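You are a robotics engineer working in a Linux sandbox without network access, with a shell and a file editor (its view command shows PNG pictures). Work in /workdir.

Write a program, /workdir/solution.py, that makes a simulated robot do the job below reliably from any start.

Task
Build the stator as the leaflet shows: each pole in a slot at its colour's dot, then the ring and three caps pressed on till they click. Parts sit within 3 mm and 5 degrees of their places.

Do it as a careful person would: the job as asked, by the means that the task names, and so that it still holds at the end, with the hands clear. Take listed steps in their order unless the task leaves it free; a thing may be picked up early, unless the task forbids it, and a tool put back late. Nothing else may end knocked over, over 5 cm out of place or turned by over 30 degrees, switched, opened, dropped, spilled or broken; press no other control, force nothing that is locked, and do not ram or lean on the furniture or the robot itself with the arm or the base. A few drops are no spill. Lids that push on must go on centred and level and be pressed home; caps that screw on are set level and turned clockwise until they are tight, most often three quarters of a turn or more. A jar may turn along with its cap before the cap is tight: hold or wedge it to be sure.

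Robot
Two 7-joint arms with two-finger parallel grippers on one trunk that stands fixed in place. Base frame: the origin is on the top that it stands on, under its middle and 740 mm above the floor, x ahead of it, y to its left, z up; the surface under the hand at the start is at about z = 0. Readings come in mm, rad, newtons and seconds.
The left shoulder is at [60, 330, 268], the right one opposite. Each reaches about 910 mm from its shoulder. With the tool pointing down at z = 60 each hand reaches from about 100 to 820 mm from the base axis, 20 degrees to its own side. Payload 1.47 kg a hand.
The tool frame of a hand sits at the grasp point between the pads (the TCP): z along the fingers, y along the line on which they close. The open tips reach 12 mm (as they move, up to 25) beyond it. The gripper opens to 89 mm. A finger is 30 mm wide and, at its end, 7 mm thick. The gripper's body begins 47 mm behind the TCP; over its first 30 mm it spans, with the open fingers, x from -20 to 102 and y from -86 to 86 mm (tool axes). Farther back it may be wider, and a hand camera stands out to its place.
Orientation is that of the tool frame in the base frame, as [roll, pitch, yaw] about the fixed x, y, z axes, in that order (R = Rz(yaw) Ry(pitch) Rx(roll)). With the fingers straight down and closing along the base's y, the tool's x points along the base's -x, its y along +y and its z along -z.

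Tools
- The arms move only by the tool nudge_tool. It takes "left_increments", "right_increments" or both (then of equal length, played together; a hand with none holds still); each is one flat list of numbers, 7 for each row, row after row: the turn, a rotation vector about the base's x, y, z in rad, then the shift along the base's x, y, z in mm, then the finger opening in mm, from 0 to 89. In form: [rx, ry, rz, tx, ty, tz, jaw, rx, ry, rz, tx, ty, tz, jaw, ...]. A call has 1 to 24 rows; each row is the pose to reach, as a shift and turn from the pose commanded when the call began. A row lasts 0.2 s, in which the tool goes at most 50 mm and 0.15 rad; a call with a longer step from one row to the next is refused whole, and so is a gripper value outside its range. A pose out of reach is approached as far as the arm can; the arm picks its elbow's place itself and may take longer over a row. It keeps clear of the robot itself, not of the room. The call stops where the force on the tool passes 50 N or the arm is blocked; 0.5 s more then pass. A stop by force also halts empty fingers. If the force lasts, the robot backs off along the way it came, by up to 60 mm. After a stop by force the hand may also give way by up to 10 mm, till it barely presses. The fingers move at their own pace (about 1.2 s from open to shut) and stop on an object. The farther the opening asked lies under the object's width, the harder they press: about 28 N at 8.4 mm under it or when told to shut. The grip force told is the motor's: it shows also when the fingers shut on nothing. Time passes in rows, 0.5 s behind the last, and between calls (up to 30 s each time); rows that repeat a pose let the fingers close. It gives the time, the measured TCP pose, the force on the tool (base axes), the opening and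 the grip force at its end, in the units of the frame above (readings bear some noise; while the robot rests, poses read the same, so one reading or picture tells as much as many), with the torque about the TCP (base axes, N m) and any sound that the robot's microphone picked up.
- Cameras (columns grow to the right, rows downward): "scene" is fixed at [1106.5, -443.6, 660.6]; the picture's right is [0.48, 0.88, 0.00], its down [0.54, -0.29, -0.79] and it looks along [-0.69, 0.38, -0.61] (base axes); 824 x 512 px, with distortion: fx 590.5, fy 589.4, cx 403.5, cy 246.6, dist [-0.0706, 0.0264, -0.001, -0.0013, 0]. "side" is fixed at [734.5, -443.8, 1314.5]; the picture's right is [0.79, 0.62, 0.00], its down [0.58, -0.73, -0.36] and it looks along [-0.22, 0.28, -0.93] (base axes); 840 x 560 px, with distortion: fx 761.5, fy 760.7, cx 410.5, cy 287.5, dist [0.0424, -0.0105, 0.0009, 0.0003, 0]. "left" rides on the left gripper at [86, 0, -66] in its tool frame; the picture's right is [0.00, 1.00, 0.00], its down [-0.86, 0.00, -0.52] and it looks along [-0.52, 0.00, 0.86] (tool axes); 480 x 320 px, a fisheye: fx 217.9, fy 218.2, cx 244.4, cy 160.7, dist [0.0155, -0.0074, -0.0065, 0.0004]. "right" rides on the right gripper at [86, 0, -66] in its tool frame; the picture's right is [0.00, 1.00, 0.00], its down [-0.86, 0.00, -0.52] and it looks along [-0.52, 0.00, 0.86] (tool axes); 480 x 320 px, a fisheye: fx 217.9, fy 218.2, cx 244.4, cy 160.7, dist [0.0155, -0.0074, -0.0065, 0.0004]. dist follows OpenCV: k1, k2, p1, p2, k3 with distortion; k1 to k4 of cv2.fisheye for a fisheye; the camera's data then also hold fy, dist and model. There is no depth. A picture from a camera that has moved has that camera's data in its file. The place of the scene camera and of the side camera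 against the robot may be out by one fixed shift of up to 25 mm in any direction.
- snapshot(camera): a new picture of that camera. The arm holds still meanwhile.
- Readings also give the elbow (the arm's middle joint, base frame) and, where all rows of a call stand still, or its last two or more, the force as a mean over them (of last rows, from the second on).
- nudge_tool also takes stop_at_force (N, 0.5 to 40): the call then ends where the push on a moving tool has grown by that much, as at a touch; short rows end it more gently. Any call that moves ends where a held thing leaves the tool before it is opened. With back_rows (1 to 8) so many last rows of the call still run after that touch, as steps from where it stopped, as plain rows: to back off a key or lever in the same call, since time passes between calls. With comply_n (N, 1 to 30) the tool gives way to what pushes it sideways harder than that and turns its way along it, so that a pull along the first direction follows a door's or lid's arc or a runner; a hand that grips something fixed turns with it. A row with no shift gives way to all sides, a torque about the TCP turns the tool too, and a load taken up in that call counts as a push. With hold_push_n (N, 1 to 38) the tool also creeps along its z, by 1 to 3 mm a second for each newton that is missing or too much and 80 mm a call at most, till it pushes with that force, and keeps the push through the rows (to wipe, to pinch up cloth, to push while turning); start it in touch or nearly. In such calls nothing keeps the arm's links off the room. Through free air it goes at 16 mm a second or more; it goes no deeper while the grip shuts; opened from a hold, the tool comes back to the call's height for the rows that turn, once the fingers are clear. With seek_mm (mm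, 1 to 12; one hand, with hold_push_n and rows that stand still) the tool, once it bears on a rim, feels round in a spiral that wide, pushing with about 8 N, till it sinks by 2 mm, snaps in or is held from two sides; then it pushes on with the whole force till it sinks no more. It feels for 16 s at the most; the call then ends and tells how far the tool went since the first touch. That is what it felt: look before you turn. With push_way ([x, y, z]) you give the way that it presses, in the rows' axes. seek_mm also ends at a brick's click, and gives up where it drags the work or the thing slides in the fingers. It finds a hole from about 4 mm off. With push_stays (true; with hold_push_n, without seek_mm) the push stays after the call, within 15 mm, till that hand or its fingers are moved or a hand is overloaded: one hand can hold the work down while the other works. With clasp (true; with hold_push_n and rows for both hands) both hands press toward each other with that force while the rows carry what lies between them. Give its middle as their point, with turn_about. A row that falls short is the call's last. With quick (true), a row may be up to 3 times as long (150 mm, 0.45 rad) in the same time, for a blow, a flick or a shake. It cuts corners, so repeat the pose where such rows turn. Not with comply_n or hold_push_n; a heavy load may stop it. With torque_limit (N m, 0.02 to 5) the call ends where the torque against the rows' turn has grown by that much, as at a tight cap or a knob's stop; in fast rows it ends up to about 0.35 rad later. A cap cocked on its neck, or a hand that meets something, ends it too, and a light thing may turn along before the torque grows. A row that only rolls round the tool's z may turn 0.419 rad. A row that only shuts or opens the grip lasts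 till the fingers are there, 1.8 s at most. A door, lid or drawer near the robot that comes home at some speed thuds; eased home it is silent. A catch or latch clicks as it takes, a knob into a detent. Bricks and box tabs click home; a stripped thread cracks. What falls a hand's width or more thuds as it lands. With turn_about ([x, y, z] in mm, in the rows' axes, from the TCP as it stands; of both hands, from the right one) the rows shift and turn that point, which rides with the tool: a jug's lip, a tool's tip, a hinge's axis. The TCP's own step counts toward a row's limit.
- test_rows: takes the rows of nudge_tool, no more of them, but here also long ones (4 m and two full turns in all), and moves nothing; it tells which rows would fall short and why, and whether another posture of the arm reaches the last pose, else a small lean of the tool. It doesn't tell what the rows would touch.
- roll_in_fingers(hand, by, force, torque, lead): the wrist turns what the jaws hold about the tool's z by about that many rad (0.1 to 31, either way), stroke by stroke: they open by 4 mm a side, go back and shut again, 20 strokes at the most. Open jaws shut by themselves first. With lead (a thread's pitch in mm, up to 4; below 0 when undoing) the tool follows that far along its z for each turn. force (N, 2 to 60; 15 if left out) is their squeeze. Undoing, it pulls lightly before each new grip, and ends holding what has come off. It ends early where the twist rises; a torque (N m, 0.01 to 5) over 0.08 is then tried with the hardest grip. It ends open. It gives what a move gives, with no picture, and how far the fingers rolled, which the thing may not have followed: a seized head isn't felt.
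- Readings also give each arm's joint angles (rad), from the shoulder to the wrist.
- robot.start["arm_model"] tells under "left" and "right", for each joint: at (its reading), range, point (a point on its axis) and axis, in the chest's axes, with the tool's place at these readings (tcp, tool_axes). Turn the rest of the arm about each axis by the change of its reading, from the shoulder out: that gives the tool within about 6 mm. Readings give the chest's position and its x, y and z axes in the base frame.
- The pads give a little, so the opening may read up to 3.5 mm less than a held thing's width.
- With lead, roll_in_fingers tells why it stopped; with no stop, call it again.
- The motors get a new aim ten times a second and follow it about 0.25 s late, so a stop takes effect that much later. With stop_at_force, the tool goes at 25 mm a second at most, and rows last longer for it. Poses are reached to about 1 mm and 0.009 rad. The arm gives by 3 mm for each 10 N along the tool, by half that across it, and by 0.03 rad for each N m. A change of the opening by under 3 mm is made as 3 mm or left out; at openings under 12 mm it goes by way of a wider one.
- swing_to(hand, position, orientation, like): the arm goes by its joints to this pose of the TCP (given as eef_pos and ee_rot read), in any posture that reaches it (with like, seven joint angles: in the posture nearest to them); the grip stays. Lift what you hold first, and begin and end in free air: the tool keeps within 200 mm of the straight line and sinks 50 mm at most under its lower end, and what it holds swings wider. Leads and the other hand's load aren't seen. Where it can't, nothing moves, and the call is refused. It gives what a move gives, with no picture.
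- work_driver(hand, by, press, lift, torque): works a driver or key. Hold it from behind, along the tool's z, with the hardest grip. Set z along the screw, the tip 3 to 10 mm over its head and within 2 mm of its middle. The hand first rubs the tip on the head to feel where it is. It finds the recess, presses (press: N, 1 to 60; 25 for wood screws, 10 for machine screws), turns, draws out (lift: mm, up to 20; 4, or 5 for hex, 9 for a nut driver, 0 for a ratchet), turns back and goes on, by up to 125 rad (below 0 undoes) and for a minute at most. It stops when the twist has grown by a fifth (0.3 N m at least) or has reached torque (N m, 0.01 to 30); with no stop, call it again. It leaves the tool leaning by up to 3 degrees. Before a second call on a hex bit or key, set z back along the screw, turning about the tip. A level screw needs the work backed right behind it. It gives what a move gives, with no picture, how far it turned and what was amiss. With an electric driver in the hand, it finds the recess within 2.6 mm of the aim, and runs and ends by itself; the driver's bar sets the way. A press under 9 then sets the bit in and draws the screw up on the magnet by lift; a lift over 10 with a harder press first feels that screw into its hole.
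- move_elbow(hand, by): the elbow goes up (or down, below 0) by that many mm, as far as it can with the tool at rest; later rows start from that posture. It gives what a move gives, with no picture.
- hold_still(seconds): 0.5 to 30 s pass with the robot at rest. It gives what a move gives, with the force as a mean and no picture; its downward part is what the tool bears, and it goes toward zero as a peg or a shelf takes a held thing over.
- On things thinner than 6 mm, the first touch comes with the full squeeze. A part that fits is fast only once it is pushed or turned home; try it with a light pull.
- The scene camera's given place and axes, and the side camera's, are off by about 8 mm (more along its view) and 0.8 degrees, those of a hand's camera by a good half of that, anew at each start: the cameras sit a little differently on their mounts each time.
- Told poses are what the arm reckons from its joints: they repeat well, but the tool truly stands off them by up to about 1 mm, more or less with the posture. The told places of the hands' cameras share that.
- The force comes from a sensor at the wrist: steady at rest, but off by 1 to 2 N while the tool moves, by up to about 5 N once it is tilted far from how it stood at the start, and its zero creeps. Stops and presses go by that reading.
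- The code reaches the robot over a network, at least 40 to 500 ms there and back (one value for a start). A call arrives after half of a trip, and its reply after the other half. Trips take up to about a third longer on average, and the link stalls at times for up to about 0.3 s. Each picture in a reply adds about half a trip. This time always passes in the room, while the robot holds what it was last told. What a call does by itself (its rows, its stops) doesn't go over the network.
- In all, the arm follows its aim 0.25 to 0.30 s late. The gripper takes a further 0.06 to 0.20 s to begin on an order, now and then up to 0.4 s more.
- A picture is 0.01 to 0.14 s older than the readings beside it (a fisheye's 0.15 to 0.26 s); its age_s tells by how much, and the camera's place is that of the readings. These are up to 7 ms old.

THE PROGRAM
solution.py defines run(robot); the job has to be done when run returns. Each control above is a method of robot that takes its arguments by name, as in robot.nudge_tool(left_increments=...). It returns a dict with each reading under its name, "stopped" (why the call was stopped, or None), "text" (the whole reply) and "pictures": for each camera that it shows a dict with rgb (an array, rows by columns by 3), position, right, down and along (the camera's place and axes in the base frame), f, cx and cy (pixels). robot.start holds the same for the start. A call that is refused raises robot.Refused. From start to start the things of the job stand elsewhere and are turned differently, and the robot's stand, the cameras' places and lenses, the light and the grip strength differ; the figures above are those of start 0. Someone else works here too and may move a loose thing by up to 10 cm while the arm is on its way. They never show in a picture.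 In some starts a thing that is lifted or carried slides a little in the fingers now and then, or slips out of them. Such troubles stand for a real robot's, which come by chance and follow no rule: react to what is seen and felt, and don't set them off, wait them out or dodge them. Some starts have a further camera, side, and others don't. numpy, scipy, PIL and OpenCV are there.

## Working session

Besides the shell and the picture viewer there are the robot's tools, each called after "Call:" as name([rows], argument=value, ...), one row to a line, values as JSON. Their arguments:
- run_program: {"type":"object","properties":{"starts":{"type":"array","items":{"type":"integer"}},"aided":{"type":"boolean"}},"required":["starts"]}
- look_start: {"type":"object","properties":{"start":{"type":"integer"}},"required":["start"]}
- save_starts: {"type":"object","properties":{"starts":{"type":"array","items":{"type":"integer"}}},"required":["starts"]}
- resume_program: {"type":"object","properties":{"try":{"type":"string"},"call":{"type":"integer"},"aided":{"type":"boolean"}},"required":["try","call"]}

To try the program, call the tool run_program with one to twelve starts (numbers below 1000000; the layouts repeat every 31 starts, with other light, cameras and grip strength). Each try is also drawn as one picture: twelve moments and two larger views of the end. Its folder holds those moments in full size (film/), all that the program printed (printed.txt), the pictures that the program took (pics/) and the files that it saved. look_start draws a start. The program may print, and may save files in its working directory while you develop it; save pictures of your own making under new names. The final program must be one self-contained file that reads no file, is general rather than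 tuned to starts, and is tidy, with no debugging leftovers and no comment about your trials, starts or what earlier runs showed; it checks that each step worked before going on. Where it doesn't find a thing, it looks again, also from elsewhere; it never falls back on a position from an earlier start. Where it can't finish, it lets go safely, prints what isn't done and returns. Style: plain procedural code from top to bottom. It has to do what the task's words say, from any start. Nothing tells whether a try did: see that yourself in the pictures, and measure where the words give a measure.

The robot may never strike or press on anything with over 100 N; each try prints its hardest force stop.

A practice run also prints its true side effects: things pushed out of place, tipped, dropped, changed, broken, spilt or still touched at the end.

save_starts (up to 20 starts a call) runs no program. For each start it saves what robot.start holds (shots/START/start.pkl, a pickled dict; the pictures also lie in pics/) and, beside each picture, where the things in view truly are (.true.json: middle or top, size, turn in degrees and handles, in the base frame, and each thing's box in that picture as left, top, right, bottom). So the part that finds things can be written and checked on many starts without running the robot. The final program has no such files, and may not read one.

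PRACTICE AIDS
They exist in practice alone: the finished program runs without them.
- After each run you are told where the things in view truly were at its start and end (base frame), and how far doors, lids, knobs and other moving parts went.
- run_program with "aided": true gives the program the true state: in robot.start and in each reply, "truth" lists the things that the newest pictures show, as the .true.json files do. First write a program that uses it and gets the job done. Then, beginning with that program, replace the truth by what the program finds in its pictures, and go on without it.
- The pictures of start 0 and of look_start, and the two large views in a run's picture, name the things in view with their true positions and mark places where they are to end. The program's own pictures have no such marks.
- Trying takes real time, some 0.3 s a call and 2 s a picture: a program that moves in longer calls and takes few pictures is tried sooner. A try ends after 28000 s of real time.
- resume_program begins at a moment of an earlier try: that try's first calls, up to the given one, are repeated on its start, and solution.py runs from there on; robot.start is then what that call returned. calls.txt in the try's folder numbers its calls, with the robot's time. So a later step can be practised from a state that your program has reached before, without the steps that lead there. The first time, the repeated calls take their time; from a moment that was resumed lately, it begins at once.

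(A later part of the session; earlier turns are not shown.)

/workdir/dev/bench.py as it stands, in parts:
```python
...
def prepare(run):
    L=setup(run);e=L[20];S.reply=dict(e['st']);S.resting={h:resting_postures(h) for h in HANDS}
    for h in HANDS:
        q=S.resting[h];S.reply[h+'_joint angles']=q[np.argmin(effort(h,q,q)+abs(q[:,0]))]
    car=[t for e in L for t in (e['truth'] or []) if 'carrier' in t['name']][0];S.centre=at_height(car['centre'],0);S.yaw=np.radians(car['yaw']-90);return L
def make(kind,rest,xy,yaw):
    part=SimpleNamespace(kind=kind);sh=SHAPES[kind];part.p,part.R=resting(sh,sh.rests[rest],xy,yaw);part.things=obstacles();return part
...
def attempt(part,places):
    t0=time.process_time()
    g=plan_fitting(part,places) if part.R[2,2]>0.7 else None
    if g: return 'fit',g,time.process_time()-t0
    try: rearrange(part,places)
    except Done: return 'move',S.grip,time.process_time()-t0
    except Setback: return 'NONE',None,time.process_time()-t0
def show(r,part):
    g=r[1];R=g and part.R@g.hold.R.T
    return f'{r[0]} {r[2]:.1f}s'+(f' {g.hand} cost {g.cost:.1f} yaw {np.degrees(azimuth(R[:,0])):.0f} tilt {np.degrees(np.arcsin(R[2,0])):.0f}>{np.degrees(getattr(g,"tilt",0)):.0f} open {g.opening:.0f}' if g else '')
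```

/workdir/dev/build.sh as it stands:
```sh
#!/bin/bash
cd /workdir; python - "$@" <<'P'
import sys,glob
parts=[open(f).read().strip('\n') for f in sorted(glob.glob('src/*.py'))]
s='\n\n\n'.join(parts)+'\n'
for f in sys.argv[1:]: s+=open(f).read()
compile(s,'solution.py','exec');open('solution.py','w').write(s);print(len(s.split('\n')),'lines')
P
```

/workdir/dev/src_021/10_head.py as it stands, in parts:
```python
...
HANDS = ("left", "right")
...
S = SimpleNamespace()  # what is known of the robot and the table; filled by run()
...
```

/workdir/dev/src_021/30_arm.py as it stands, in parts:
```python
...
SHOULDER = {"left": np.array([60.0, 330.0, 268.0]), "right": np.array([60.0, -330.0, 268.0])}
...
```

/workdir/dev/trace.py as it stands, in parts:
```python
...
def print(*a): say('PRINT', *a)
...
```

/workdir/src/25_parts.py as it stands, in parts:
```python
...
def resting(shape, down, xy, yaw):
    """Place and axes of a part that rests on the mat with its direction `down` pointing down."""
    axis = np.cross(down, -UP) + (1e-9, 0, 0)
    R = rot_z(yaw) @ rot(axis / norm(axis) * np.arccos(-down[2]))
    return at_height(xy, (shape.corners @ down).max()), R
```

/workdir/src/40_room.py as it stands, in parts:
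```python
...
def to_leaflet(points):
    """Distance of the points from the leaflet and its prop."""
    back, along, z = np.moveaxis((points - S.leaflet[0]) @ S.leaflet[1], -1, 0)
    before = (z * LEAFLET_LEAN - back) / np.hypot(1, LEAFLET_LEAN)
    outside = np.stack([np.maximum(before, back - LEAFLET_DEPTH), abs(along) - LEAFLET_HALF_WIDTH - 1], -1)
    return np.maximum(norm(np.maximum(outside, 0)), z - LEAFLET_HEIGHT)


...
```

```bash
cd /workdir; cat src/90_job.py; cat dev/trace.py dev/env.py dev/t43.py dev/bench.py
```

```text
# ---------------------------------------------------------------- fitting

def fitting_pose(grip):
    """The tool's pose when the held part sits in its place."""
    p, angle = seat(grip.hold.kind, grip.index)
    R = pointing_down(angle + grip.turn)
    return p - R @ S.held[grip.hand].p, R


def line_up(grip, gap):
    """Brings the held part over its place, `gap` higher than it will sit, measuring the carrier on the way."""
    hand = grip.hand
    for _ in range(3):
        p, R = fitting_pose(grip)
        q, cost = station(hand, p, R, S.held[hand].width)
        if not np.isfinite(cost):
            raise Setback("the place is out of this hand's reach")
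        travel(hand, q)
        if not locate_carrier(take_picture(hand)):
            S.stator_looks = 3
            raise Setback("the carrier's dots do not show")
        if norm(fitting_pose(grip)[0] - p) < 15:
            break
    p, R = fitting_pose(grip)
    move(hand, p + (gap + 6) * UP, R, stop_at_force=8)
    locate_carrier(take_picture(hand))


def height(hand):
    return tool_pose(hand)[0][2]


def feel_in(grip, gap, entered, force):
    """Lowers the part gently and, where it meets a rim, feels round till it gets within `entered` of its seat."""
    hand = grip.hand
    line_up(grip, gap)
    for search in (2, 2.5, 4):
        p, R = fitting_pose(grip)
        move_exactly(hand, p + gap * UP, R, stop_at_force=8)
        move(hand, S.aim[hand][0] - (gap + 2) * UP, step=2.5, stop_at_force=4)
        if entered < height(hand) - p[2] < gap + 2:
            press(hand, force, seek_mm=search)
        if height(hand) - p[2] < entered:
            return
        rise_to(hand, p[2] + gap + 6, step=5)
        locate_carrier(take_picture(hand))
    S.stator_looks = 3
    raise Setback("the part does not go in")


def push_home(hand, top, opening, forces, clicks=-np.inf):
    """Feels with the finger tips whether the part's top is at this point; pushes while it is higher or a click is due."""
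    level = top[2] + tip_reach(opening) + 2
    rise_to(hand, level + 14)
    set_jaw(hand, opening)
    move(hand, at_height(top, level + 12), stop_at_force=6)
    move(hand, at_height(S.aim[hand][0], level - 6), step=2, stop_at_force=6)
    for force in forces:
        if -2.5 < height(hand) - level < 8 and (height(hand) - level > 1.2 or S.clicks < clicks):
            press(hand, force)
    miss = height(hand) - level
    rise_to(hand, level + 20)
    if abs(miss) > 2.5:
        S.stator_looks = 3
        raise Setback(f"the part's top is {miss:.0f} mm off its height")


def fit_pole(grip):
    hand = grip.hand
    feel_in(grip, 29, 12, 8)
    move(hand, S.aim[hand][0] + UP)
    set_jaw(hand, 29)
    S.held[hand] = None
    middle, angle = seat(grip.hold.kind, grip.index)
    push_home(hand, middle - 2.5 * heading(angle) + 17.1 * UP, 0, (15, 28))


def click_home(grip, clicks, top, tips_apart, opening):
    """Lets go of the part and presses on its top till the clicks reach this count. Without a click it must bear a light pull."""
    hand, hold, (p, R) = grip.hand, S.held[grip.hand], fitting_pose(grip)
    set_jaw(hand, opening)
    S.held[hand] = None
    move(hand, S.aim[hand][0], R)
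    push_home(hand, seat(hold.kind, grip.index)[0] + top * UP, tips_apart, (26, 32, 38), clicks)
    if S.clicks < clicks:
        set_jaw(hand, opening)
        move(hand, p + 2 * UP, step=4, stop_at_force=5)
        shut_on_part(hand)
        if not move(hand, S.aim[hand][0] + 12 * UP, step=1, stop_at_force=2.5):
            S.held[hand] = hold
            raise Setback("the part does not click")
        set_jaw(hand, opening)
        S.clicks = clicks


def ring_turn(cam):
    """How far the ring on the shaft is turned away from the key."""
    locate_carrier(cam)
    p, angle = seat("ring", 0)
    cam.valid &= ~silhouettes(cam, [(*p[:2], SHAFT[0] + 1, SHAFT[1], RING_SEAT)])
    view, freedom = close_up(cam, p, RING.radius + 5), np.diag([1.5, 1.5, 1.5, 0, 0, 1])[[0, 1, 2, 5]]
    fit = min((refine_pose(view, "ring", RING, p + 1.5 * UP, rot_z(angle + turn), freedom, rounds=4)
               for turn in np.linspace(-0.12, 0.12, 5)), key=lambda fit: fit.misfit)
    fit = refine_pose(view, "ring", RING, fit.p, fit.R, freedom, rounds=12)
    return wrap(azimuth(fit.R[:, 0]) - angle)


def fit_ring(grip):
    """The key leaves the ring some play, and the click fixes its turn; so it is set straight before it is pressed."""
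    hand, clicks = grip.hand, S.clicks + 1
    feel_in(grip, 26, 12, 10)
    for _ in range(4):
        set_jaw(hand, 70)
        turn = ring_turn(take_picture(hand))
        if abs(turn) < np.radians(2) or S.clicks >= clicks:
            return click_home(grip, clicks, 3, 43, 70)
        shut_on_part(hand)
        move(hand, S.aim[hand][0], rot_z(-turn) @ S.aim[hand][1])
    raise Setback("the ring cannot be set straight")


def fit_cap(grip):
    clicks = S.clicks + 1
    feel_in(grip, 14, 7, 8)
    if S.clicks < clicks:
        press(grip.hand, 16)
    click_home(grip, clicks, HALF_HEIGHT["cap"], 0, 22)


def install(kind, places):
    """Fits one part of this kind in one of the places and gives that place."""
    clicks, grip = S.clicks, None
    for _ in range(20):
        try:
            if grip and S.clicks > clicks:  # it has clicked home, whatever went wrong after that
                if S.held[grip.hand]:
                    S.held[grip.hand] = None
                    set_jaw(grip.hand, width(grip.hand) + 10)
                return grip.index
            clear_hands(places)
            if S.stator_looks:
                S.stator_looks -= 1
                clear_stator(kind, places, sure=False)
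                S.stator_looks = 0
            part = find_part(kind)
            grip = plan_fitting(part, places) if part and part.R[2, 2] > 0.7 else None
            if grip:
                pick_up(grip, part)
                {"ring": fit_ring, "cap": fit_cap}.get(kind, fit_pole)(grip)
                return grip.index
            if part:
                rearrange(part, places)
            else:
                clear_stator(kind, places, sure=True)
        except (Setback, S.robot.Refused, ValueError, cv2.error) as setback:
            print(f"{NAMES[kind]}: {setback}; trying again.")
    raise Setback(f"no attempt with the {NAMES[kind]} worked")


# ---------------------------------------------------------------- the job

def look_round():
    """Pictures from all round, taken with both hands high up."""
    cams = []
    for hand in HANDS:
        p, R = link_frames(hand, joints(hand))[-1]
        q = postures(hand, at_height(p, 360), R)
        q = q[np.argmin(norm(q - joints(hand)))]
        for q7 in np.sign(q[6]) * np.array([2.4, 0.8, -0.8, -2.4]):
            swing(hand, np.r_[q[:6], q7])
            cams.append(take_picture(hand))
    return cams


def measure_carrier():
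    """Sets up the hands' cameras on the carrier and reads its dots and its key; gives the pictures, or none if it fails."""
    S.dot_colours, cams = np.zeros((9, 3)), []
    for hand in sorted(HANDS, key=lambda hand: norm(SHOULDER[hand] - S.centre)):
        for _ in range(3):
            try:
                cams += calibrate(hand)
                S.calibrated = sorted({hand, *S.calibrated})
                break
            except Setback as setback:
                print(f"Measuring with the {hand} hand: {setback}.")
    keys = sum((key_scores(cam) for cam in cams), np.zeros(9))
    S.key = int(np.argmax(keys))
    dots_read = S.dot_colours.any(1).all() and (np.bincount(np.argmax(S.dot_colours, 1), minlength=3) == 3).all()
    return cams if dots_read and keys[S.key] > 1.5 * np.sort(keys)[-2] else []


def survey():
    """Maps the room and finds the carrier and the loose parts."""
    wide = look_round()
    views = wide
    for attempt in range(5):
        places = carrier_candidates(views + [take_picture(name) for name in S.fixed_cameras])
        if places:
            S.centre = places[attempt // 2 % len(places)]
            map_room(wide, S.centre)
            S.resting = {hand: resting_postures(hand) for hand in HANDS}
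            close = measure_carrier()
            if close:
                cams = [remounted(cam, S.mount[cam.name]) for cam in wide] + close
                fit_leaflet(cams)
                for cam in cams:
                    note_parts(cam)
                return
            for hand in HANDS:
                step_aside(hand, np.array([[*S.centre, 250]]))
        views = [take_picture(hand) for hand in HANDS] if places else look_round()
    raise Setback("the carrier was not found")


def withdraw():
    """Puts down whatever the hands still hold and takes them away from the stator."""
    for _ in range(3):
        try:
            clear_hands([])
            for hand in S.resting:
                if norm((tool_pose(hand)[0] - S.centre)[:2]) < 150:
                    step_aside(hand, np.array([[*S.centre, 150]]))
            return
        except Setback as setback:
            print(f"Withdrawing: {setback}.")
    for hand in HANDS:
        if S.held[hand]:
            move(hand, at_height(S.aim[hand][0], 28), step=8, stop_at_force=3)
            set_jaw(hand, width(hand) + 20)
            rise_to(hand, HOVER)


def run(robot):
    S.robot, S.reply, S.random = robot, robot.start, np.random.default_rng(0)
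    S.fixed_cameras = [name for name in robot.start["pictures"] if name not in HANDS]
    S.aim, S.settled = {hand: tool_pose(hand) for hand in HANDS}, True
    S.jaw, S.held, S.mount = dict.fromkeys(HANDS, 89.0), dict.fromkeys(HANDS), dict.fromkeys(HANDS, np.zeros(6))
    S.failed, S.blocked, S.resting, S.calibrated = {hand: [] for hand in HANDS}, [], {}, []
    S.yaw, S.loose, S.fitted, S.clicks, S.stator_looks = 0.0, [], [], 0, 0
    steps = [colour for colour in COLOURS for _ in range(3)] + ["ring"] + ["cap"] * 3
    try:
        survey()
        places = {colour: list(np.flatnonzero(np.argmax(S.dot_colours, 1) == k)) for k, colour in enumerate(COLOURS)}
        places.update(ring=[0], cap=[0, 1, 2])
        for kind in steps:
            index = install(kind, places[kind])
            places[kind].remove(index)
            S.fitted.append((kind, index))
        print("The stator is built." if S.clicks >= 4 else "Not done: a part that had clicked has come loose again.")
    except Setback as setback:
        print(f"Not done, as {setback}: " + ", ".join(NAMES[kind] for kind in steps[len(S.fitted):]) + ".")
    try:
        withdraw()
    except Setback as setback:
        print(f"Not done: clearing the hands, as {setback}.")


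# ---- development tracing
import pickle, time, zlib
np.set_printoptions(precision=1, suppress=True, linewidth=200)
LOG, OUT, CALLS = [], [], []
class Spy:
    def __init__(s, r): s.r, s.n, s.start, s.Refused = r, 0, r.start, r.Refused
    def __getattr__(s, name):
        def call(**k):
            s.n += 1
            try: r = getattr(s.r, name)(**k)
            except s.r.Refused as e:
                s.n -= 1; say('REFUSED', name, e, np.round(k.get('like', 0), 2).tolist(), {h: joints(h).round(2).tolist() for h in HANDS}); raise
            if name == 'snapshot':
                pic = dict(r['pictures'][k['camera']]); pic['rgb'] = cv2.imencode('.png', pic['rgb'])[1]
                LOG.append(dict(n=s.n, cam=k['camera'], pic=pic, truth=r.get('truth'), mount=dict(S.mount), st={a: b for a, b in S.reply.items() if a not in ('pictures', 'truth')}))
                S.truth = r.get('truth') or []
            else:
                extra = [l for l in r['text'].split('\n') if l and not l.startswith(('left_', 'right_', 'chest', 'clock', 'right joints', 'left joints', 'stopped', 'stops so'))]
                h = k.get('hand') or ('left' if 'left_increments' in k else 'right')
                CALLS.append((s.n, name, k, S.aim.copy(), {a: b for a, b in r.items() if a not in ('pictures', 'truth', 'text')}))
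                if extra or k.get('hold_push_n', 0) > 2 or r['stopped'] and 'as much as' not in r['stopped']:
                    say('   .', name[:5], {a: b for a, b in k.items() if a in ('stop_at_force', 'hold_push_n', 'seek_mm')}, np.array(r[h + '_eef_pos']), r[h + '_contact_force'], r[h + '_width'], r['clock'], (r['stopped'] or '')[14:].split(':', 1)[-1][:25], [x.replace('tool went since the first touch', '') for x in extra])
            return r
        return call
def say(*a): OUT.append(f'{S.robot.n:4d} ' + ' '.join(map(str, a)))
def print(*a): say('PRINT', *a)
def short(t): return f"{t['name'][:4]}{[round(x) for x in t['centre']]}y{t['yaw']:.0f}t{t['tilt']}"
def nearest(p, word=''):
    ts = [t for t in getattr(S, 'truth', []) if word in t['name']]
    return short(min(ts, key=lambda t: norm(np.array(t['centre'][:2]) - p[:2]))) if ts else ''
def traced(name, after=None, before=None):
    f = globals()[name]
    def g(*a, **k):
        if before: say(name, before(*a, **k))
        r = f(*a, **k)
        if after: say(name, '->', after(r, *a, **k))
        return r
    globals()[name] = g
traced('match_part', lambda r, cam, kind, spot, **k: (f'{kind} {r.p} y{np.degrees(azimuth(r.R[:, 0])):.1f} up{r.R[2, 2]:.1f} mis{r.misfit:.2f} mk{r.marked:.1f} li{r.likeness:.2f}' if r else f'{kind} NONE at {spot}') + ' ' + nearest(spot))
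traced('locate_carrier', lambda r, cam: f'{r} {S.centre[:2].round(2).tolist()} {np.degrees(S.yaw):.2f} ' + nearest(S.centre, 'carrier'))
traced('calibrate', lambda r, hand: f'{hand} {len(r)} {S.mount[hand][:3]} {S.mount[hand][3:] * 1000} {S.centre} {np.degrees(S.yaw):.1f} ' + nearest(S.centre, 'carrier'))
traced('survey', lambda r: f'key {S.key} {np.degrees(slot_angles(S.yaw)[S.key]):.0f} colours {np.argmax(S.dot_colours, 1)} {S.dot_colours.max(1).min()} leaflet {S.leaflet[0]} loose {[(s.kind[:2], int(s.trust)) for s in S.loose]}')
traced('plan_fitting') if 0 else None
traced('pick_up', lambda r, grip, part: f'held {S.held[grip.hand].p} w{S.held[grip.hand].width} clock {S.reply["clock"]}', lambda grip, part: f'{grip.hand} cost {grip.cost:.1f} index {getattr(grip, "index", None)} tilt {np.degrees(np.arcsin((part.R @ grip.hold.R.T)[2, 0])):.0f}>{np.degrees(getattr(grip, "tilt", 0)):.0f} {grip.hold.p}')
traced('set_down', None, lambda hand, t: f'{hand} {t.spot} cost {t.cost:.1f}')
traced('find_stray', lambda r, cams, kind: f'{kind} {r[0]} votes {r[1]:.2f} views {len(cams)} ' + nearest(r[0], {'ring': 'ring', 'cap': 'cap'}.get(kind, kind)))
traced('plan_pinch', lambda r, kind, p: f'{r.hand} cost {r.cost:.1f} {r.p} open {r.opening}')
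traced('press', lambda r, hand, force, **k: f'clicks {S.clicks}', lambda hand, force, **k: f'{force} {k} from {tool_pose(hand)[0]}') if 0 else None
traced('search_table', None, lambda kind: kind)
traced('install', lambda r, kind, places: f'==== {kind} {r} clock {S.reply["clock"]} cpu {time.process_time():.0f}')
traced('ring_turn', lambda r, cam: f'{np.degrees(r):.1f} ' + nearest(S.centre, 'ring'))
STATES = {}
_install = install
def install(kind, places):
    STATES[S.robot.n] = pickle.dumps(({a: b for a, b in vars(S).items() if a not in ('robot', 'reply')}, kind, places))
    return _install(kind, places)
_run = run
def run(robot):
    import builtins, traceback
    t0 = time.process_time()
    try: _run(Spy(robot))
    except Exception: OUT.append(traceback.format_exc())
    finally:
        pickle.dump(STATES, open('states.pkl', 'wb')); pickle.dump(LOG, open('log.pkl', 'wb')); pickle.dump(CALLS, open('calls.pkl', 'wb')); open('trace.txt', 'w').write('\n'.join(OUT) + '\n')
        builtins.print(f'calls {S.robot.n} pics {len(LOG)} cpu {time.process_time() - t0:.0f}', sum('PRINT' in l for l in OUT), 'prints;', OUT[-1][-100:])
import sys,glob,pickle,json,time; sys.path.insert(0,'/workdir/dev')
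from sheet import sheet,crop
for f in sorted(glob.glob('/workdir/src/*.py')): exec(compile(open(f).read(),f,'exec'))
np.set_printoptions(precision=2,suppress=True,linewidth=200)
exec(open('/workdir/dev/ov.py').read())
exec(open('dev/bench.py').read())
from multiprocessing import Pool
def job(a):
    run,seed=a;prepare(run);rng=np.random.default_rng(seed);out=[];t0=time.process_time()
    while time.process_time()-t0<float(sys.argv[1]):
        zone=rng.choice(['mast','col','wall','leaf','far','carrier'])
        a=rng.uniform(-np.pi,np.pi)
        if zone=='mast': xy=rng.uniform(76,120)*heading(a)
        elif zone=='col': xy=at_height(SHOULDER[rng.choice(HANDS)],0)+rng.uniform(88,130)*heading(a)
        elif zone=='wall': xy=rng.uniform(0,800)*np.array([1,0,0])+rng.uniform(-800,800)*np.array([0,1,0]);xy=xy+S.wall[0]*(S.wall[1]-xy@S.wall[0]-rng.uniform(25,90))
        elif zone=='leaf': xy=S.leaflet[0]+S.leaflet[1]@(-rng.uniform(20,60),rng.uniform(-230,230),0)
        elif zone=='carrier': xy=S.centre+rng.uniform(95,110)*heading(a)
        else: xy=at_height(SHOULDER[rng.choice(HANDS)],0)+rng.uniform(700,880)*heading(a/2)
        if on_grid(S.mat_depth,xy)<15 and not near_robot(xy,130) or on_grid(S.to_mat,xy)>30 or to_leaflet(at_height(xy,15))<15 or min(norm((xy-s)[:2]) for s in SHOULDER.values())>880 or norm(xy-S.centre)<95 or norm(xy-S.centre)>650: continue
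        kind,rest=[('red',0),('red',0),('red',2),('red',4),('red',1),('cap',0),('cap',2),('ring',0),('ring',1)][rng.integers(9)]
        part=make(kind,rest,xy,rng.uniform(-3.14,3.14));r=attempt(part,[0,3,6] if kind=='red' else [0])
        out.append((zone,r[0],r[2],f'{run[-7:]} {zone} {kind}{rest} {xy[:2].round(0)} '+show(r,part)+f' wall {S.wall[1]-xy@S.wall[0]:.0f} leaf {to_leaflet(at_height(xy,15)):.0f} sh {min(norm((xy-s)[:2]) for s in SHOULDER.values()):.0f} bins {on_grid(S.to_bins,xy):.0f}'))
    return out
with Pool(2) as P: R=sum(P.map(job,[(r,i) for i,r in enumerate(['018_start20','018_start13','018_start5','018_start8','018_start1','018_start18','013_start2','018_start3'])]),[])
for z in('mast','col','wall','leaf','far','carrier'):
    r=[x for x in R if x[0]==z];print(z,len(r),{k:sum(x[1]==k for x in r) for k in('fit','move','NONE')},'cpu',np.percentile([x[2] for x in r] or [0],[50,100]))
print('\n'.join(x[3] for x in R if x[1]=='NONE'))
exec(open('dev/env.py').read())
def prepare(run):
    L=setup(run);e=L[20];S.reply=dict(e['st']);S.resting={h:resting_postures(h) for h in HANDS}
    for h in HANDS:
        q=S.resting[h];S.reply[h+'_joint angles']=q[np.argmin(effort(h,q,q)+abs(q[:,0]))]
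    car=[t for e in L for t in (e['truth'] or []) if 'carrier' in t['name']][0];S.centre=at_height(car['centre'],0);S.yaw=np.radians(car['yaw']-90);return L
def make(kind,rest,xy,yaw):
    part=SimpleNamespace(kind=kind);sh=SHAPES[kind];part.p,part.R=resting(sh,sh.rests[rest],xy,yaw);part.things=obstacles();return part
class Done(Exception): pass
def pick_up(grip,part): S.grip=grip;raise Done
def attempt(part,places):
    t0=time.process_time()
    g=plan_fitting(part,places) if part.R[2,2]>0.7 else None
    if g: return 'fit',g,time.process_time()-t0
    try: rearrange(part,places)
    except Done: return 'move',S.grip,time.process_time()-t0
    except Setback: return 'NONE',None,time.process_time()-t0
def show(r,part):
    g=r[1];R=g and part.R@g.hold.R.T
    return f'{r[0]} {r[2]:.1f}s'+(f' {g.hand} cost {g.cost:.1f} yaw {np.degrees(azimuth(R[:,0])):.0f} tilt {np.degrees(np.arcsin(R[2,0])):.0f}>{np.degrees(getattr(g,"tilt",0)):.0f} open {g.opening:.0f}' if g else '')
```

```bash
cd /workdir; cat dev/ov.py; ls runs | tail -30; timeout 500 python dev/t43.py 25 2>&1 | tail -40
```

```text
def overlay(view,shape,p,R,z=4):
    im=np.uint8(np.clip(255*(cv2.resize(view.rgb,None,fx=z,fy=z,interpolation=cv2.INTER_CUBIC).clip(0,255)/255)**.7,0,255))
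    f=draw(view,shape,p,R,z);m=shape.materials[f]*100+(f if shape is not RING and shape is not CAP else np.where(np.r_[0,abs(shape.normals[:,2])>1e-6][f],f,0))
    e=(m!=np.roll(m,1,0))|(m!=np.roll(m,1,1));o=im.copy();o[e]=(0,255,255)
    return cv2.resize(np.hstack([im,o]),(440,220),interpolation=cv2.INTER_AREA)
KIND={'red ':'red','yell':'yellow','blue':'blue','conn':'ring','mask':'cap'}
def mk(pic,st=None,h=None,cal=None):
    cam=camera_of(pic)
    cam.valid = lens_mask(cam)
    if h in HANDS:
        if cal is not None: cam=remounted(cam,cal[h])
        S.reply=st;cam.valid&=~finger_mask(cam,*tool_pose(h),width(h))&~foot_mask(cam)&~arms_mask(cam,[other_hand(h)],0)
    elif st: S.reply=st;cam.valid&=~arms_mask(cam,HANDS,15)
    cam.name=h
    return cam
def start_of(i):
    s=pickle.load(open(f'/workdir/shots/{i}/start.pkl','rb'));T={}
    for c in s['pictures']:
        for t in json.load(open(f'/workdir/shots/{i}/pics/000_{c}.true.json'))['things']: T[t['name'],tuple(t['centre'])]=t
    return s,[t for t in T.values() if ' bin' not in t['name']]
def cam_of(e):
    pic=dict(e['pic']);pic['rgb']=cv2.imdecode(pic['rgb'],1);return mk(pic,e['st'],e['cam'],e['mount'])
def say(*a): print(*a)
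def setup(run):
    L=pickle.load(open(f'/workdir/runs/{run}/log.pkl','rb'))
    S.held=dict.fromkeys(HANDS);S.jaw=dict.fromkeys(HANDS,89.);S.random=np.random.default_rng(0);S.calibrated=list(HANDS);S.loose=[];S.failed={h:[] for h in HANDS};S.dot_colours=np.zeros((9,3));S.yaw=0.;S.key=0;S.fitted=[];S.clicks=0;S.blocked=[]
    cams=[cam_of(e) for e in L[:8]];S.centre=carrier_candidates(cams)[0];map_room(cams,S.centre)
    return L
018_start1
018_start13
018_start15
018_start18
018_start20
018_start22
018_start24
018_start26
018_start29
018_start3
018_start5
018_start8
019_start18
020_start8
021_start13
021_start17
021_start18
021_start19
021_start23
021_start27
021_start29
021_start3
021_start4
021_start5
021_start6
021_start8
022_start18
022_start27
023_start18
024_start18
mast 14 {'fit': 2, 'move': 9, 'NONE': 3} cpu [ 3.99 10.28]
col 15 {'fit': 0, 'move': 14, 'NONE': 1} cpu [3.52 9.65]
wall 8 {'fit': 0, 'move': 2, 'NONE': 6} cpu [3.67 6.38]
leaf 14 {'fit': 6, 'move': 8, 'NONE': 0} cpu [1.12 4.01]
far 7 {'fit': 3, 'move': 3, 'NONE': 1} cpu [0.79 4.43]
carrier 18 {'fit': 7, 'move': 11, 'NONE': 0} cpu [1.05 9.66]
start20 wall red0 [716. 236.] NONE 3.8s wall 65 leaf 41 sh 662 bins 347
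start20 wall ring1 [711. 242.] NONE 5.4s wall 70 leaf 36 sh 657 bins 351
start13 wall red1 [107. 426.] NONE 6.0s wall 45 leaf 132 sh 106 bins 708
start13 far red0 [869. 226.] NONE 2.2s wall 222 leaf 228 sh 815 bins 50
_start5 wall ring0 [784. 232.] NONE 3.6s wall 51 leaf 41 sh 730 bins 297
_start5 wall red0 [777. 194.] NONE 3.1s wall 58 leaf 35 sh 730 bins 260
_start8 col red2 [ 47. 418.] NONE 7.1s wall 55 leaf 220 sh 89 bins 841
_start8 wall red0 [129. 406.] NONE 6.4s wall 66 leaf 137 sh 102 bins 753
_start1 mast ring0 [-92.   9.] NONE 9.3s wall 479 leaf 487 sh 355 bins 1232
_start1 mast red2 [-88.  42.] NONE 9.3s wall 446 leaf 473 sh 324 bins 1226
start18 mast red4 [-98.  -1.] NONE 8.7s wall 698 leaf 517 sh 365 bins 1170
```

```bash
cd /workdir; cat > dev/t56.py <<'E'
exec(open('dev/bench.py').read())
for run,cases in (('021_start23',[('cap',0,(874,29,0))]),('021_start27',[('cap',0,(816,239,0)),('cap',2,(816,239,0))]),('021_start8',[]),('021_start13',[]),('021_start18',[]),('021_start17',[])):
    L=prepare(run);print(run,{h:len(S.resting[h]) for h in HANDS},'wall-shoulder',[round(S.wall[1]-SHOULDER[h]@S.wall[0]) for h in HANDS])
    for kind,rest,xy in cases:
        part=make(kind,rest,np.array(xy,float),0.3);print('  ',kind,rest,xy,'leaf',to_leaflet(part.p).round(),show(attempt(part,[0,1,2]),part))
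E
python dev/t56.py; grep -n "find_stray\|plan_pinch" runs/021_start17/trace.txt | head -8
```

```text
021_start23 {'left': 34, 'right': 593} wall-shoulder [89, 749]
   cap 0 (874, 29, 0) leaf 102.0 move 4.4s left cost 20.5 yaw 10 tilt 60>60 open 37
021_start27 {'left': 92, 'right': 541} wall-shoulder [145, 805]
   cap 0 (816, 239, 0) leaf 17.0 NONE 3.0s
   cap 2 (816, 239, 0) leaf 17.0 NONE 2.9s
021_start8 {'left': 92, 'right': 541} wall-shoulder [141, 800]
021_start13 {'left': 91, 'right': 541} wall-shoulder [142, 802]
021_start18 {'left': 420, 'right': 685} wall-shoulder [354, 815]
021_start17 {'left': 416, 'right': 685} wall-shoulder [371, 827]
23: 139 find_stray -> red [ 431.3 -229.2   87. ] votes 0.10 views 4 red [524, -256, 13]y-10t90
157: 584 find_stray -> yellow [ 322.  -148.5   39. ] votes 0.27 views 4 yell[316, -117, 19]y7t0
178: 658 find_stray -> blue [ 379.8 -278.3   31. ] votes 0.52 views 4 blue[378, -277, 30]y-54t90
179: 658 plan_pinch -> right cost 30.6 [ 379.8 -278.3   76. ] open 64
185: 687 find_stray -> blue [ 377.1 -276.2   35. ] votes 0.53 views 4 blue[378, -277, 30]y-54t90
186: 687 plan_pinch -> right cost 26.6 [ 377.1 -276.2   76. ] open 64
192: 718 find_stray -> blue [ 379.7 -278.6   35. ] votes 0.52 views 4 blue[378, -277, 30]y-54t90
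193: 718 plan_pinch -> right cost 27.1 [ 379.7 -278.6   76. ] open 64
```

```bash
cd /workdir; dev/build.sh dev/trace.py
```

```text
1864 lines
```

Call:
run_program(starts=[3,17,23,27,0,7], aided=true)

```text
start 3: the program ran to its end; ended at 1004 s after 567 calls; force stops 0; side effects: none; picture: runs/025_start3/film.png
truly, at the start (base frame, mm): stator carrier middle [366.0, 205.0, 32.0], turned 64.0 degrees; red stator pole middle [171.0, 430.0, 19.0], turned -16.0 degrees; yellow stator pole middle [152.0, 88.0, 19.0], turned 25.0 degrees; blue stator pole middle [261.0, 358.0, 19.0], turned -118.0 degrees; red stator pole middle [228.0, 259.0, 19.0], turned 81.0 degrees; yellow stator pole middle [353.0, 444.0, 19.0], turned -109.0 degrees; blue stator pole middle [117.0, 229.0, 19.0], turned -46.0 degrees; red stator pole middle [408.0, 634.0, 19.0], turned -87.0 degrees; yellow stator pole middle [372.0, 351.0, 19.0], turned -77.0 degrees; blue stator pole middle [304.0, 56.0, 19.0], turned 172.0 degrees; connection ring middle [487.0, 539.0, 14.0], turned -91.0 degrees; masking cap middle [255.0, -45.0, 9.0], turned -58.0 degrees; masking cap middle [332.0, -118.0, 9.0], turned 46.0 degrees; masking cap middle [378.0, 38.0, 9.0], turned 23.0 degrees; stator leaflet middle [626.0, 223.0, 133.0], turned -83.0 degrees; blue stator bench bin middle [655.0, -170.0, 50.0], turned -88.0 degrees
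truly, at the end (base frame, mm): stator carrier middle [366.0, 206.0, 32.0], turned 64.0 degrees; red stator pole middle [404.0, 187.0, 31.0], turned -26.0 degrees; yellow stator pole middle [406.0, 215.0, 31.0], turned 13.0 degrees; blue stator pole middle [383.0, 168.0, 31.0], turned -65.0 degrees; red stator pole middle [331.0, 183.0, 31.0], turned -146.0 degrees; yellow stator pole middle [337.0, 236.0, 31.0], turned 134.0 degrees; blue stator pole middle [390.0, 240.0, 31.0], turned 55.0 degrees; red stator pole middle [363.0, 248.0, 31.0], turned 94.0 degrees; yellow stator pole middle [354.0, 166.0, 31.0], turned -105.0 degrees; blue stator pole middle [325.0, 210.0, 31.0], turned 174.0 degrees; connection ring middle [366.0, 206.0, 57.0], turned 64.0 degrees; masking cap middle [367.0, 187.0, 70.0], turned 34.0 degrees; masking cap middle [349.0, 214.0, 70.0], turned -32.0 degrees; masking cap middle [382.0, 216.0, 70.0], turned 101.0 degrees; stator leaflet middle [626.0, 223.0, 133.0], turned -83.0 degrees; yellow stator bench bin middle [655.0, -335.0, 50.0], turned -93.0 degrees
calls 567 pics 98 cpu 85 2 prints;  565 PRINT The stator is built.

start 17: the program ran to its end; ended at 1016 s after 545 calls; force stops 0; side effects: none; picture: runs/025_start17/film.png
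truly, at the start (base frame, mm): stator carrier middle [344.0, -237.0, 32.0], turned -39.0 degrees; red stator pole middle [179.0, -282.0, 19.0], turned -61.0 degrees; yellow stator pole middle [528.0, -367.0, 19.0], turned -146.0 degrees; blue stator pole middle [217.0, -11.0, 19.0], turned -100.0 degrees; red stator pole middle [534.0, -264.0, 19.0], turned 64.0 degrees; yellow stator pole middle [488.0, -129.0, 19.0], turned -169.0 degrees; blue stator pole middle [449.0, -395.0, 19.0], turned -142.0 degrees; red stator pole middle [121.0, -26.0, 19.0], turned 68.0 degrees; yellow stator pole middle [263.0, -73.0, 19.0], turned -9.0 degrees; blue stator pole middle [693.0, -270.0, 19.0], turned -81.0 degrees; connection ring middle [367.0, 12.0, 14.0], turned 28.0 degrees; masking cap middle [478.0, -292.0, 9.0], turned -80.0 degrees; masking cap middle [754.0, -424.0, 9.0], turned -86.0 degrees; masking cap middle [639.0, -254.0, 9.0], turned -121.0 degrees; stator leaflet middle [658.0, -12.0, 133.0], turned -44.0 degrees
truly, at the end (base frame, mm): stator carrier middle [344.0, -234.0, 32.0], turned -39.0 degrees; red stator pole middle [330.0, -195.0, 31.0], turned 110.0 degrees; yellow stator pole middle [345.0, -276.0, 31.0], turned -88.0 degrees; blue stator pole middle [304.0, -243.0, 31.0], turned -168.0 degrees; red stator pole middle [386.0, -241.0, 31.0], turned -9.0 degrees; yellow stator pole middle [308.0, -214.0, 31.0], turned 150.0 degrees; blue stator pole middle [371.0, -265.0, 31.0], turned -49.0 degrees; red stator pole middle [318.0, -267.0, 31.0], turned -129.0 degrees; yellow stator pole middle [380.0, -213.0, 31.0], turned 31.0 degrees; blue stator pole middle [358.0, -195.0, 31.0], turned 71.0 degrees; connection ring middle [344.0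, -234.0, 57.0], turned -40.0 degrees; masking cap middle [356.0, -220.0, 70.0], turned -75.0 degrees; masking cap middle [351.0, -252.0, 70.0], turned 163.0 degrees; masking cap middle [325.0, -231.0, 70.0], turned 136.0 degrees; stator leaflet middle [658.0, -12.0, 133.0], turned -44.0 degrees
calls 545 pics 99 cpu 86 2 prints;  543 PRINT The stator is built.

start 23: the program ran to its end; ended at 1148 s after 660 calls; force stops 0; side effects: none; picture: runs/025_start23/film.png
truly, at the start (base frame, mm): stator carrier middle [500.0, -80.0, 32.0], turned 0.0 degrees; red stator pole middle [312.0, -186.0, 19.0], turned 68.0 degrees; yellow stator pole middle [745.0, -131.0, 19.0], turned -112.0 degrees; blue stator pole middle [320.0, -113.0, 19.0], turned -69.0 degrees; red stator pole middle [636.0, -85.0, 19.0], turned -111.0 degrees; yellow stator pole middle [378.0, 54.0, 19.0], turned 100.0 degrees; blue stator pole middle [625.0, -222.0, 19.0], turned -31.0 degrees; red stator pole middle [175.0, -91.0, 19.0], turned 67.0 degrees; yellow stator pole middle [474.0, 38.0, 19.0], turned -8.0 degrees; blue stator pole middle [648.0, -6.0, 19.0], turned -102.0 degrees; connection ring middle [209.0, 27.0, 14.0], turned 131.0 degrees; masking cap middle [643.0, -167.0, 9.0], turned 107.0 degrees; masking cap middle [874.0, 29.0, 9.0], turned -10.0 degrees; masking cap middle [639.0, 42.0, 9.0], turned -133.0 degrees; stator leaflet middle [611.0, 209.0, 133.0], turned 6.0 degrees
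truly, at the end (base frame, mm): stator carrier middle [500.0, -80.0, 32.0], turned 0.0 degrees; red stator pole middle [537.0, -59.0, 31.0], turned 30.0 degrees; yellow stator pole middle [527.0, -111.0, 31.0], turned -50.0 degrees; blue stator pole middle [473.0, -112.0, 31.0], turned -130.0 degrees; red stator pole middle [500.0, -122.0, 31.0], turned -90.0 degrees; yellow stator pole middle [459.0, -87.0, 31.0], turned -170.0 degrees; blue stator pole middle [486.0, -41.0, 31.0], turned 111.0 degrees; red stator pole middle [465.0, -59.0, 31.0], turned 149.0 degrees; yellow stator pole middle [515.0, -41.0, 31.0], turned 69.0 degrees; blue stator pole middle [541.0, -87.0, 31.0], turned -9.0 degrees; connection ring middle [500.0, -80.0, 57.0], turned 0.0 degrees; masking cap middle [484.0, -89.0, 70.0], turned -143.0 degrees; masking cap middle [874.0, 29.0, 9.0], turned -10.0 degrees; masking cap middle [517.0, -90.0, 70.0], turned -157.0 degrees; stator leaflet middle [611.0, 209.0, 133.0], turned 6.0 degrees; blue stator bench bin middle [920.0, 305.0, 50.0], turned 2.0 degrees
calls 660 pics 155 cpu 318 31 prints;  660 PRINT Not done, as no attempt with the cap worked: cap.

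start 27: the program ran to its end; ended at 1343 s after 790 calls; force stops 0; side effects: none; picture: runs/025_start27/film.png
truly, at the start (base frame, mm): stator carrier middle [555.0, -55.0, 32.0], turned 90.0 degrees; red stator pole middle [453.0, -180.0, 19.0], turned 124.0 degrees; yellow stator pole middle [712.0, 65.0, 19.0], turned -173.0 degrees; blue stator pole middle [362.0, -108.0, 19.0], turned 17.0 degrees; red stator pole middle [577.0, 79.0, 19.0], turned -62.0 degrees; yellow stator pole middle [335.0, 26.0, 19.0], turned 89.0 degrees; blue stator pole middle [682.0, -20.0, 19.0], turned 128.0 degrees; red stator pole middle [187.0, 30.0, 19.0], turned -127.0 degrees; yellow stator pole middle [500.0, 83.0, 19.0], turned -85.0 degrees; blue stator pole middle [733.0, 151.0, 19.0], turned -169.0 degrees; connection ring middle [290.0, 117.0, 14.0], turned 102.0 degrees; masking cap middle [798.0, 102.0, 9.0], turned 155.0 degrees; masking cap middle [862.0, 43.0, 9.0], turned -71.0 degrees; masking cap middle [899.0, 115.0, 9.0], turned -166.0 degrees; stator leaflet middle [590.0, 307.0, 133.0], turned -3.0 degrees
truly, at the end (base frame, mm): stator carrier middle [554.0, -53.0, 32.0], turned 92.0 degrees; red stator pole middle [531.0, -17.0, 31.0], turned 122.0 degrees; yellow stator pole middle [585.0, -26.0, 31.0], turned 41.0 degrees; blue stator pole middle [586.0, -79.0, 31.0], turned -38.0 degrees; red stator pole middle [534.0, -90.0, 31.0], turned -118.0 degrees; yellow stator pole middle [514.0, -39.0, 31.0], turned 160.0 degrees; blue stator pole middle [515.0, -68.0, 31.0], turned -158.0 degrees; red stator pole middle [596.0, -52.0, 31.0], turned 1.0 degrees; yellow stator pole middle [562.0, -93.0, 31.0], turned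 -78.0 degrees; blue stator pole middle [559.0, -12.0, 31.0], turned 83.0 degrees; connection ring middle [554.0, -53.0, 57.0], turned 92.0 degrees; masking cap middle [535.0, -54.0, 70.0], turned 175.0 degrees; masking cap middle [562.0, -36.0, 70.0], turned 163.0 degrees; masking cap middle [564.0, -69.0, 70.0], turned 31.0 degrees; stator leaflet middle [590.0, 307.0, 133.0], turned -3.0 degrees
calls 790 pics 131 cpu 121 4 prints;  787 PRINT The stator is built.

start 0: the program ran to its end; ended at 1110 s after 589 calls; force stops 0; side effects: none; picture: runs/025_start0/film.png
truly, at the start (base frame, mm): stator carrier middle [472.0, 46.0, 32.0], turned -179.0 degrees; red stator pole middle [437.0, -137.0, 19.0], turned 58.0 degrees; yellow stator pole middle [658.0, -23.0, 19.0], turned -155.0 degrees; blue stator pole middle [322.0, -108.0, 19.0], turned -86.0 degrees; red stator pole middle [609.0, -94.0, 19.0], turned -106.0 degrees; yellow stator pole middle [231.0, 10.0, 19.0], turned 66.0 degrees; blue stator pole middle [526.0, -151.0, 19.0], turned -168.0 degrees; red stator pole middle [158.0, -120.0, 19.0], turned -99.0 degrees; yellow stator pole middle [434.0, -69.0, 19.0], turned -98.0 degrees; blue stator pole middle [589.0, 66.0, 19.0], turned 73.0 degrees; connection ring middle [173.0, 105.0, 14.0], turned 111.0 degrees; masking cap middle [712.0, -17.0, 9.0], turned -56.0 degrees; masking cap middle [828.0, -49.0, 9.0], turned 131.0 degrees; masking cap middle [635.0, 148.0, 9.0], turned 7.0 degrees; stator leaflet middle [439.0, 328.0, 133.0], turned -4.0 degrees
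truly, at the end (base frame, mm): stator carrier middle [472.0, 46.0, 32.0], turned -179.0 degrees; red stator pole middle [471.0, 89.0, 31.0], turned 90.0 degrees; yellow stator pole middle [513.0, 55.0, 31.0], turned 11.0 degrees; blue stator pole middle [487.0, 8.0, 31.0], turned -69.0 degrees; red stator pole middle [437.0, 25.0, 31.0], turned -148.0 degrees; yellow stator pole middle [445.0, 78.0, 31.0], turned 131.0 degrees; blue stator pole middle [431.0, 53.0, 31.0], turned 172.0 degrees; red stator pole middle [510.0, 26.0, 31.0], turned -28.0 degrees; yellow stator pole middle [459.0, 7.0, 31.0], turned -109.0 degrees; blue stator pole middle [499.0, 78.0, 31.0], turned 49.0 degrees; connection ring middle [472.0, 46.0, 57.0], turned -178.0 degrees; masking cap middle [473.0, 27.0, 70.0], turned -51.0 degrees; masking cap middle [488.0, 56.0, 70.0], turned 32.0 degrees; masking cap middle [455.0, 55.0, 70.0], turned -66.0 degrees; stator leaflet middle [439.0, 328.0, 133.0], turned -4.0 degrees
calls 589 pics 105 cpu 93 4 prints;  587 PRINT The stator is built.

start 7: the program ran to its end; ended at 1047 s after 596 calls; force stops 0; side effects: none; picture: runs/025_start7/film.png
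truly, at the start (base frame, mm): stator carrier middle [559.0, -16.0, 32.0], turned -2.0 degrees; red stator pole middle [529.0, -211.0, 19.0], turned -61.0 degrees; yellow stator pole middle [777.0, -68.0, 19.0], turned -95.0 degrees; blue stator pole middle [415.0, -111.0, 19.0], turned 25.0 degrees; red stator pole middle [545.0, -137.0, 19.0], turned -141.0 degrees; yellow stator pole middle [432.0, 70.0, 19.0], turned 42.0 degrees; blue stator pole middle [715.0, -116.0, 19.0], turned -64.0 degrees; red stator pole middle [243.0, -92.0, 19.0], turned -162.0 degrees; yellow stator pole middle [407.0, -24.0, 19.0], turned -57.0 degrees; blue stator pole middle [678.0, 66.0, 19.0], turned -106.0 degrees; connection ring middle [291.0, 171.0, 14.0], turned -43.0 degrees; masking cap middle [740.0, 88.0, 9.0], turned 76.0 degrees; masking cap middle [790.0, -20.0, 9.0], turned -36.0 degrees; masking cap middle [820.0, 91.0, 9.0], turned 76.0 degrees; stator leaflet middle [602.0, 311.0, 133.0], turned -17.0 degrees
truly, at the end (base frame, mm): stator carrier middle [559.0, -16.0, 32.0], turned -2.0 degrees; red stator pole middle [597.0, 4.0, 31.0], turned 28.0 degrees; yellow stator pole middle [518.0, -22.0, 31.0], turned -172.0 degrees; blue stator pole middle [547.0, 24.0, 31.0], turned 108.0 degrees; red stator pole middle [559.0, -57.0, 31.0], turned -91.0 degrees; yellow stator pole middle [576.0, 22.0, 31.0], turned 66.0 degrees; blue stator pole middle [532.0, -47.0, 31.0], turned -133.0 degrees; red stator pole middle [524.0, 6.0, 31.0], turned 148.0 degrees; yellow stator pole middle [585.0, -48.0, 31.0], turned -52.0 degrees; blue stator pole middle [600.0, -25.0, 31.0], turned -11.0 degrees; connection ring middle [559.0, -16.0, 57.0], turned -2.0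 degrees; masking cap middle [560.0, 3.0, 70.0], turned 170.0 degrees; masking cap middle [543.0, -25.0, 70.0], turned -116.0 degrees; masking cap middle [575.0, -26.0, 70.0], turned -27.0 degrees; stator leaflet middle [602.0, 311.0, 133.0], turned -17.0 degrees
calls 596 pics 104 cpu 96 1 prints;  593 PRINT The stator is built.
```

```bash
cd /workdir; grep -n "PRINT" runs/025_start{3,17,27,0}/trace.txt | cut -c1-220; awk '/==== cap/{c++} c>=2' runs/025_start23/trace.txt | cut -c1-200 | head -60
```

```text
runs/025_start3/trace.txt:61: 304 PRINT blue pole: the part is no longer where it was; trying again.
runs/025_start3/trace.txt:133: 565 PRINT The stator is built.
runs/025_start17/trace.txt:40: 208 PRINT yellow pole: stopped in row 4 (right hand): the held thing left the tool; the commanded pose is now the measured one; trying again.
runs/025_start17/trace.txt:134: 543 PRINT The stator is built.
runs/025_start27/trace.txt:35: 193 PRINT yellow pole: stopped in row 5 (right hand): the held thing left the tool; the commanded pose is now the measured one; trying again.
runs/025_start27/trace.txt:85: 378 PRINT blue pole: stopped (left hand): the held thing left the tool; the commanded pose is now the measured one; trying again.
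runs/025_start27/trace.txt:132: 548 PRINT cap: stopped in row 8 (left hand): the held thing left the tool; the commanded pose is now the measured one; trying again.
runs/025_start27/trace.txt:191: 787 PRINT The stator is built.
runs/025_start0/trace.txt:32: 179 PRINT yellow pole: the fingers shut on nothing; trying again.
runs/025_start0/trace.txt:121: 515 PRINT No second look: no hand gets a view of the place.
runs/025_start0/trace.txt:124: 523 PRINT cap: the part is no longer where it was; trying again.
runs/025_start0/trace.txt:141: 587 PRINT The stator is built.
 546 install -> ==== cap 0 clock 947.4 cpu 191
 552 match_part -> cap [874.   28.4   9. ] y8.4 up1.0 mis0.30 mk0.0 li1.50 mask[874, 29, 9]y-10t0
 552 PRINT cap: no hand can take the part where it lies; trying again.
 552 search_table cap
 560 match_part -> cap NONE at [ 269.8 -363.9   11. ] blue[473, -112, 31]y-130t0
 565 match_part -> cap [874.2  28.4   9. ] y4.0 up1.0 mis0.35 mk0.0 li1.49 mask[874, 29, 9]y-10t0
 565 PRINT cap: no hand can take the part where it lies; trying again.
 565 search_table cap
 570 match_part -> cap [874.5  28.4   9. ] y-0.5 up1.0 mis0.29 mk0.0 li1.50 mask[874, 29, 9]y-10t0
 570 pick_up left cost 31.3 index None tilt 60>60 [-9.  -0.  19.8]
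 574 PRINT cap: there is no free way for the left arm; trying again.
 579 match_part -> cap [874.4  28.6   9. ] y4.7 up1.0 mis0.28 mk0.0 li1.50 mask[874, 29, 9]y-10t0
 579 PRINT cap: no hand can take the part where it lies; trying again.
 579 search_table cap
 584 match_part -> cap [874.   28.7   9. ] y-3.3 up1.0 mis0.31 mk0.0 li1.50 mask[874, 29, 9]y-10t0
 584 PRINT cap: no hand can take the part where it lies; trying again.
 584 search_table cap
 589 match_part -> cap [874.  29.   9.] y4.6 up1.0 mis0.28 mk0.0 li1.46 mask[874, 29, 9]y-10t0
 589 PRINT cap: no hand can take the part where it lies; trying again.
 589 search_table cap
 594 match_part -> cap [874.1  28.5   9. ] y3.8 up1.0 mis0.30 mk0.0 li1.47 mask[874, 29, 9]y-10t0
 594 PRINT cap: no hand can take the part where it lies; trying again.
 594 search_table cap
 599 match_part -> cap [874.5  28.7   9. ] y-3.9 up1.0 mis0.25 mk0.0 li1.50 mask[874, 29, 9]y-10t0
 599 PRINT cap: no hand can take the part where it lies; trying again.
 599 search_table cap
 605 match_part -> cap [874.4  28.3   9. ] y2.5 up1.0 mis0.31 mk0.0 li1.50 mask[874, 29, 9]y-10t0
 605 PRINT cap: no hand can take the part where it lies; trying again.
 605 search_table cap
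 610 match_part -> cap [874.3  28.5   9. ] y2.6 up1.0 mis0.30 mk0.0 li1.50 mask[874, 29, 9]y-10t0
 610 PRINT cap: no hand can take the part where it lies; trying again.
 610 search_table cap
 615 match_part -> cap [874.5  28.2   9. ] y4.4 up1.0 mis0.32 mk0.0 li1.50 mask[874, 29, 9]y-10t0
 615 PRINT cap: no hand can take the part where it lies; trying again.
 615 search_table cap
 620 match_part -> cap [874.4  28.5   9. ] y-0.6 up1.0 mis0.32 mk0.0 li1.50 mask[874, 29, 9]y-10t0
 620 PRINT cap: no hand can take the part where it lies; trying again.
 620 search_table cap
 625 match_part -> cap [874.   28.6   9. ] y1.7 up1.0 mis0.33 mk0.0 li1.50 mask[874, 29, 9]y-10t0
 625 PRINT cap: no hand can take the part where it lies; trying again.
 625 search_table cap
 630 match_part -> cap [874.3  28.6   9. ] y2.8 up1.0 mis0.32 mk0.0 li1.49 mask[874, 29, 9]y-10t0
 630 PRINT cap: no hand can take the part where it lies; trying again.
 630 search_table cap
 635 match_part -> cap [874.1  28.7   9. ] y-1.1 up1.0 mis0.32 mk0.0 li1.50 mask[874, 29, 9]y-10t0
 635 PRINT cap: no hand can take the part where it lies; trying again.
 635 search_table cap
 640 match_part -> cap [874.2  28.6   9. ] y8.8 up1.0 mis0.30 mk0.0 li1.50 mask[874, 29, 9]y-10t0
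 640 PRINT cap: no hand can take the part where it lies; trying again.
 640 search_table cap
 645 match_part -> cap [874.2  28.4   9. ] y2.4 up1.0 mis0.36 mk0.0 li1.50 mask[874, 29, 9]y-10t0
 645 PRINT cap: no hand can take the part where it lies; trying again.
 645 search_table cap
 650 match_part -> cap [874.4  28.5   9. ] y1.8 up1.0 mis0.32 mk0.0 li1.50 mask[874, 29, 9]y-10t0
 650 PRINT cap: no hand can take the part where it lies; trying again.
 650 search_table cap
 655 match_part -> cap [873.8  28.7   9. ] y1.7 up1.0 mis0.35 mk0.0 li1.50 mask[874, 29, 9]y-10t0
 655 PRINT cap: no hand can take the part where it lies; trying again.
 655 search_table cap
 660 match_part -> cap [874.4  29.    9. ] y5.3 up1.0 mis0.32 mk0.0 li1.50 mask[874, 29, 9]y-10t0
```

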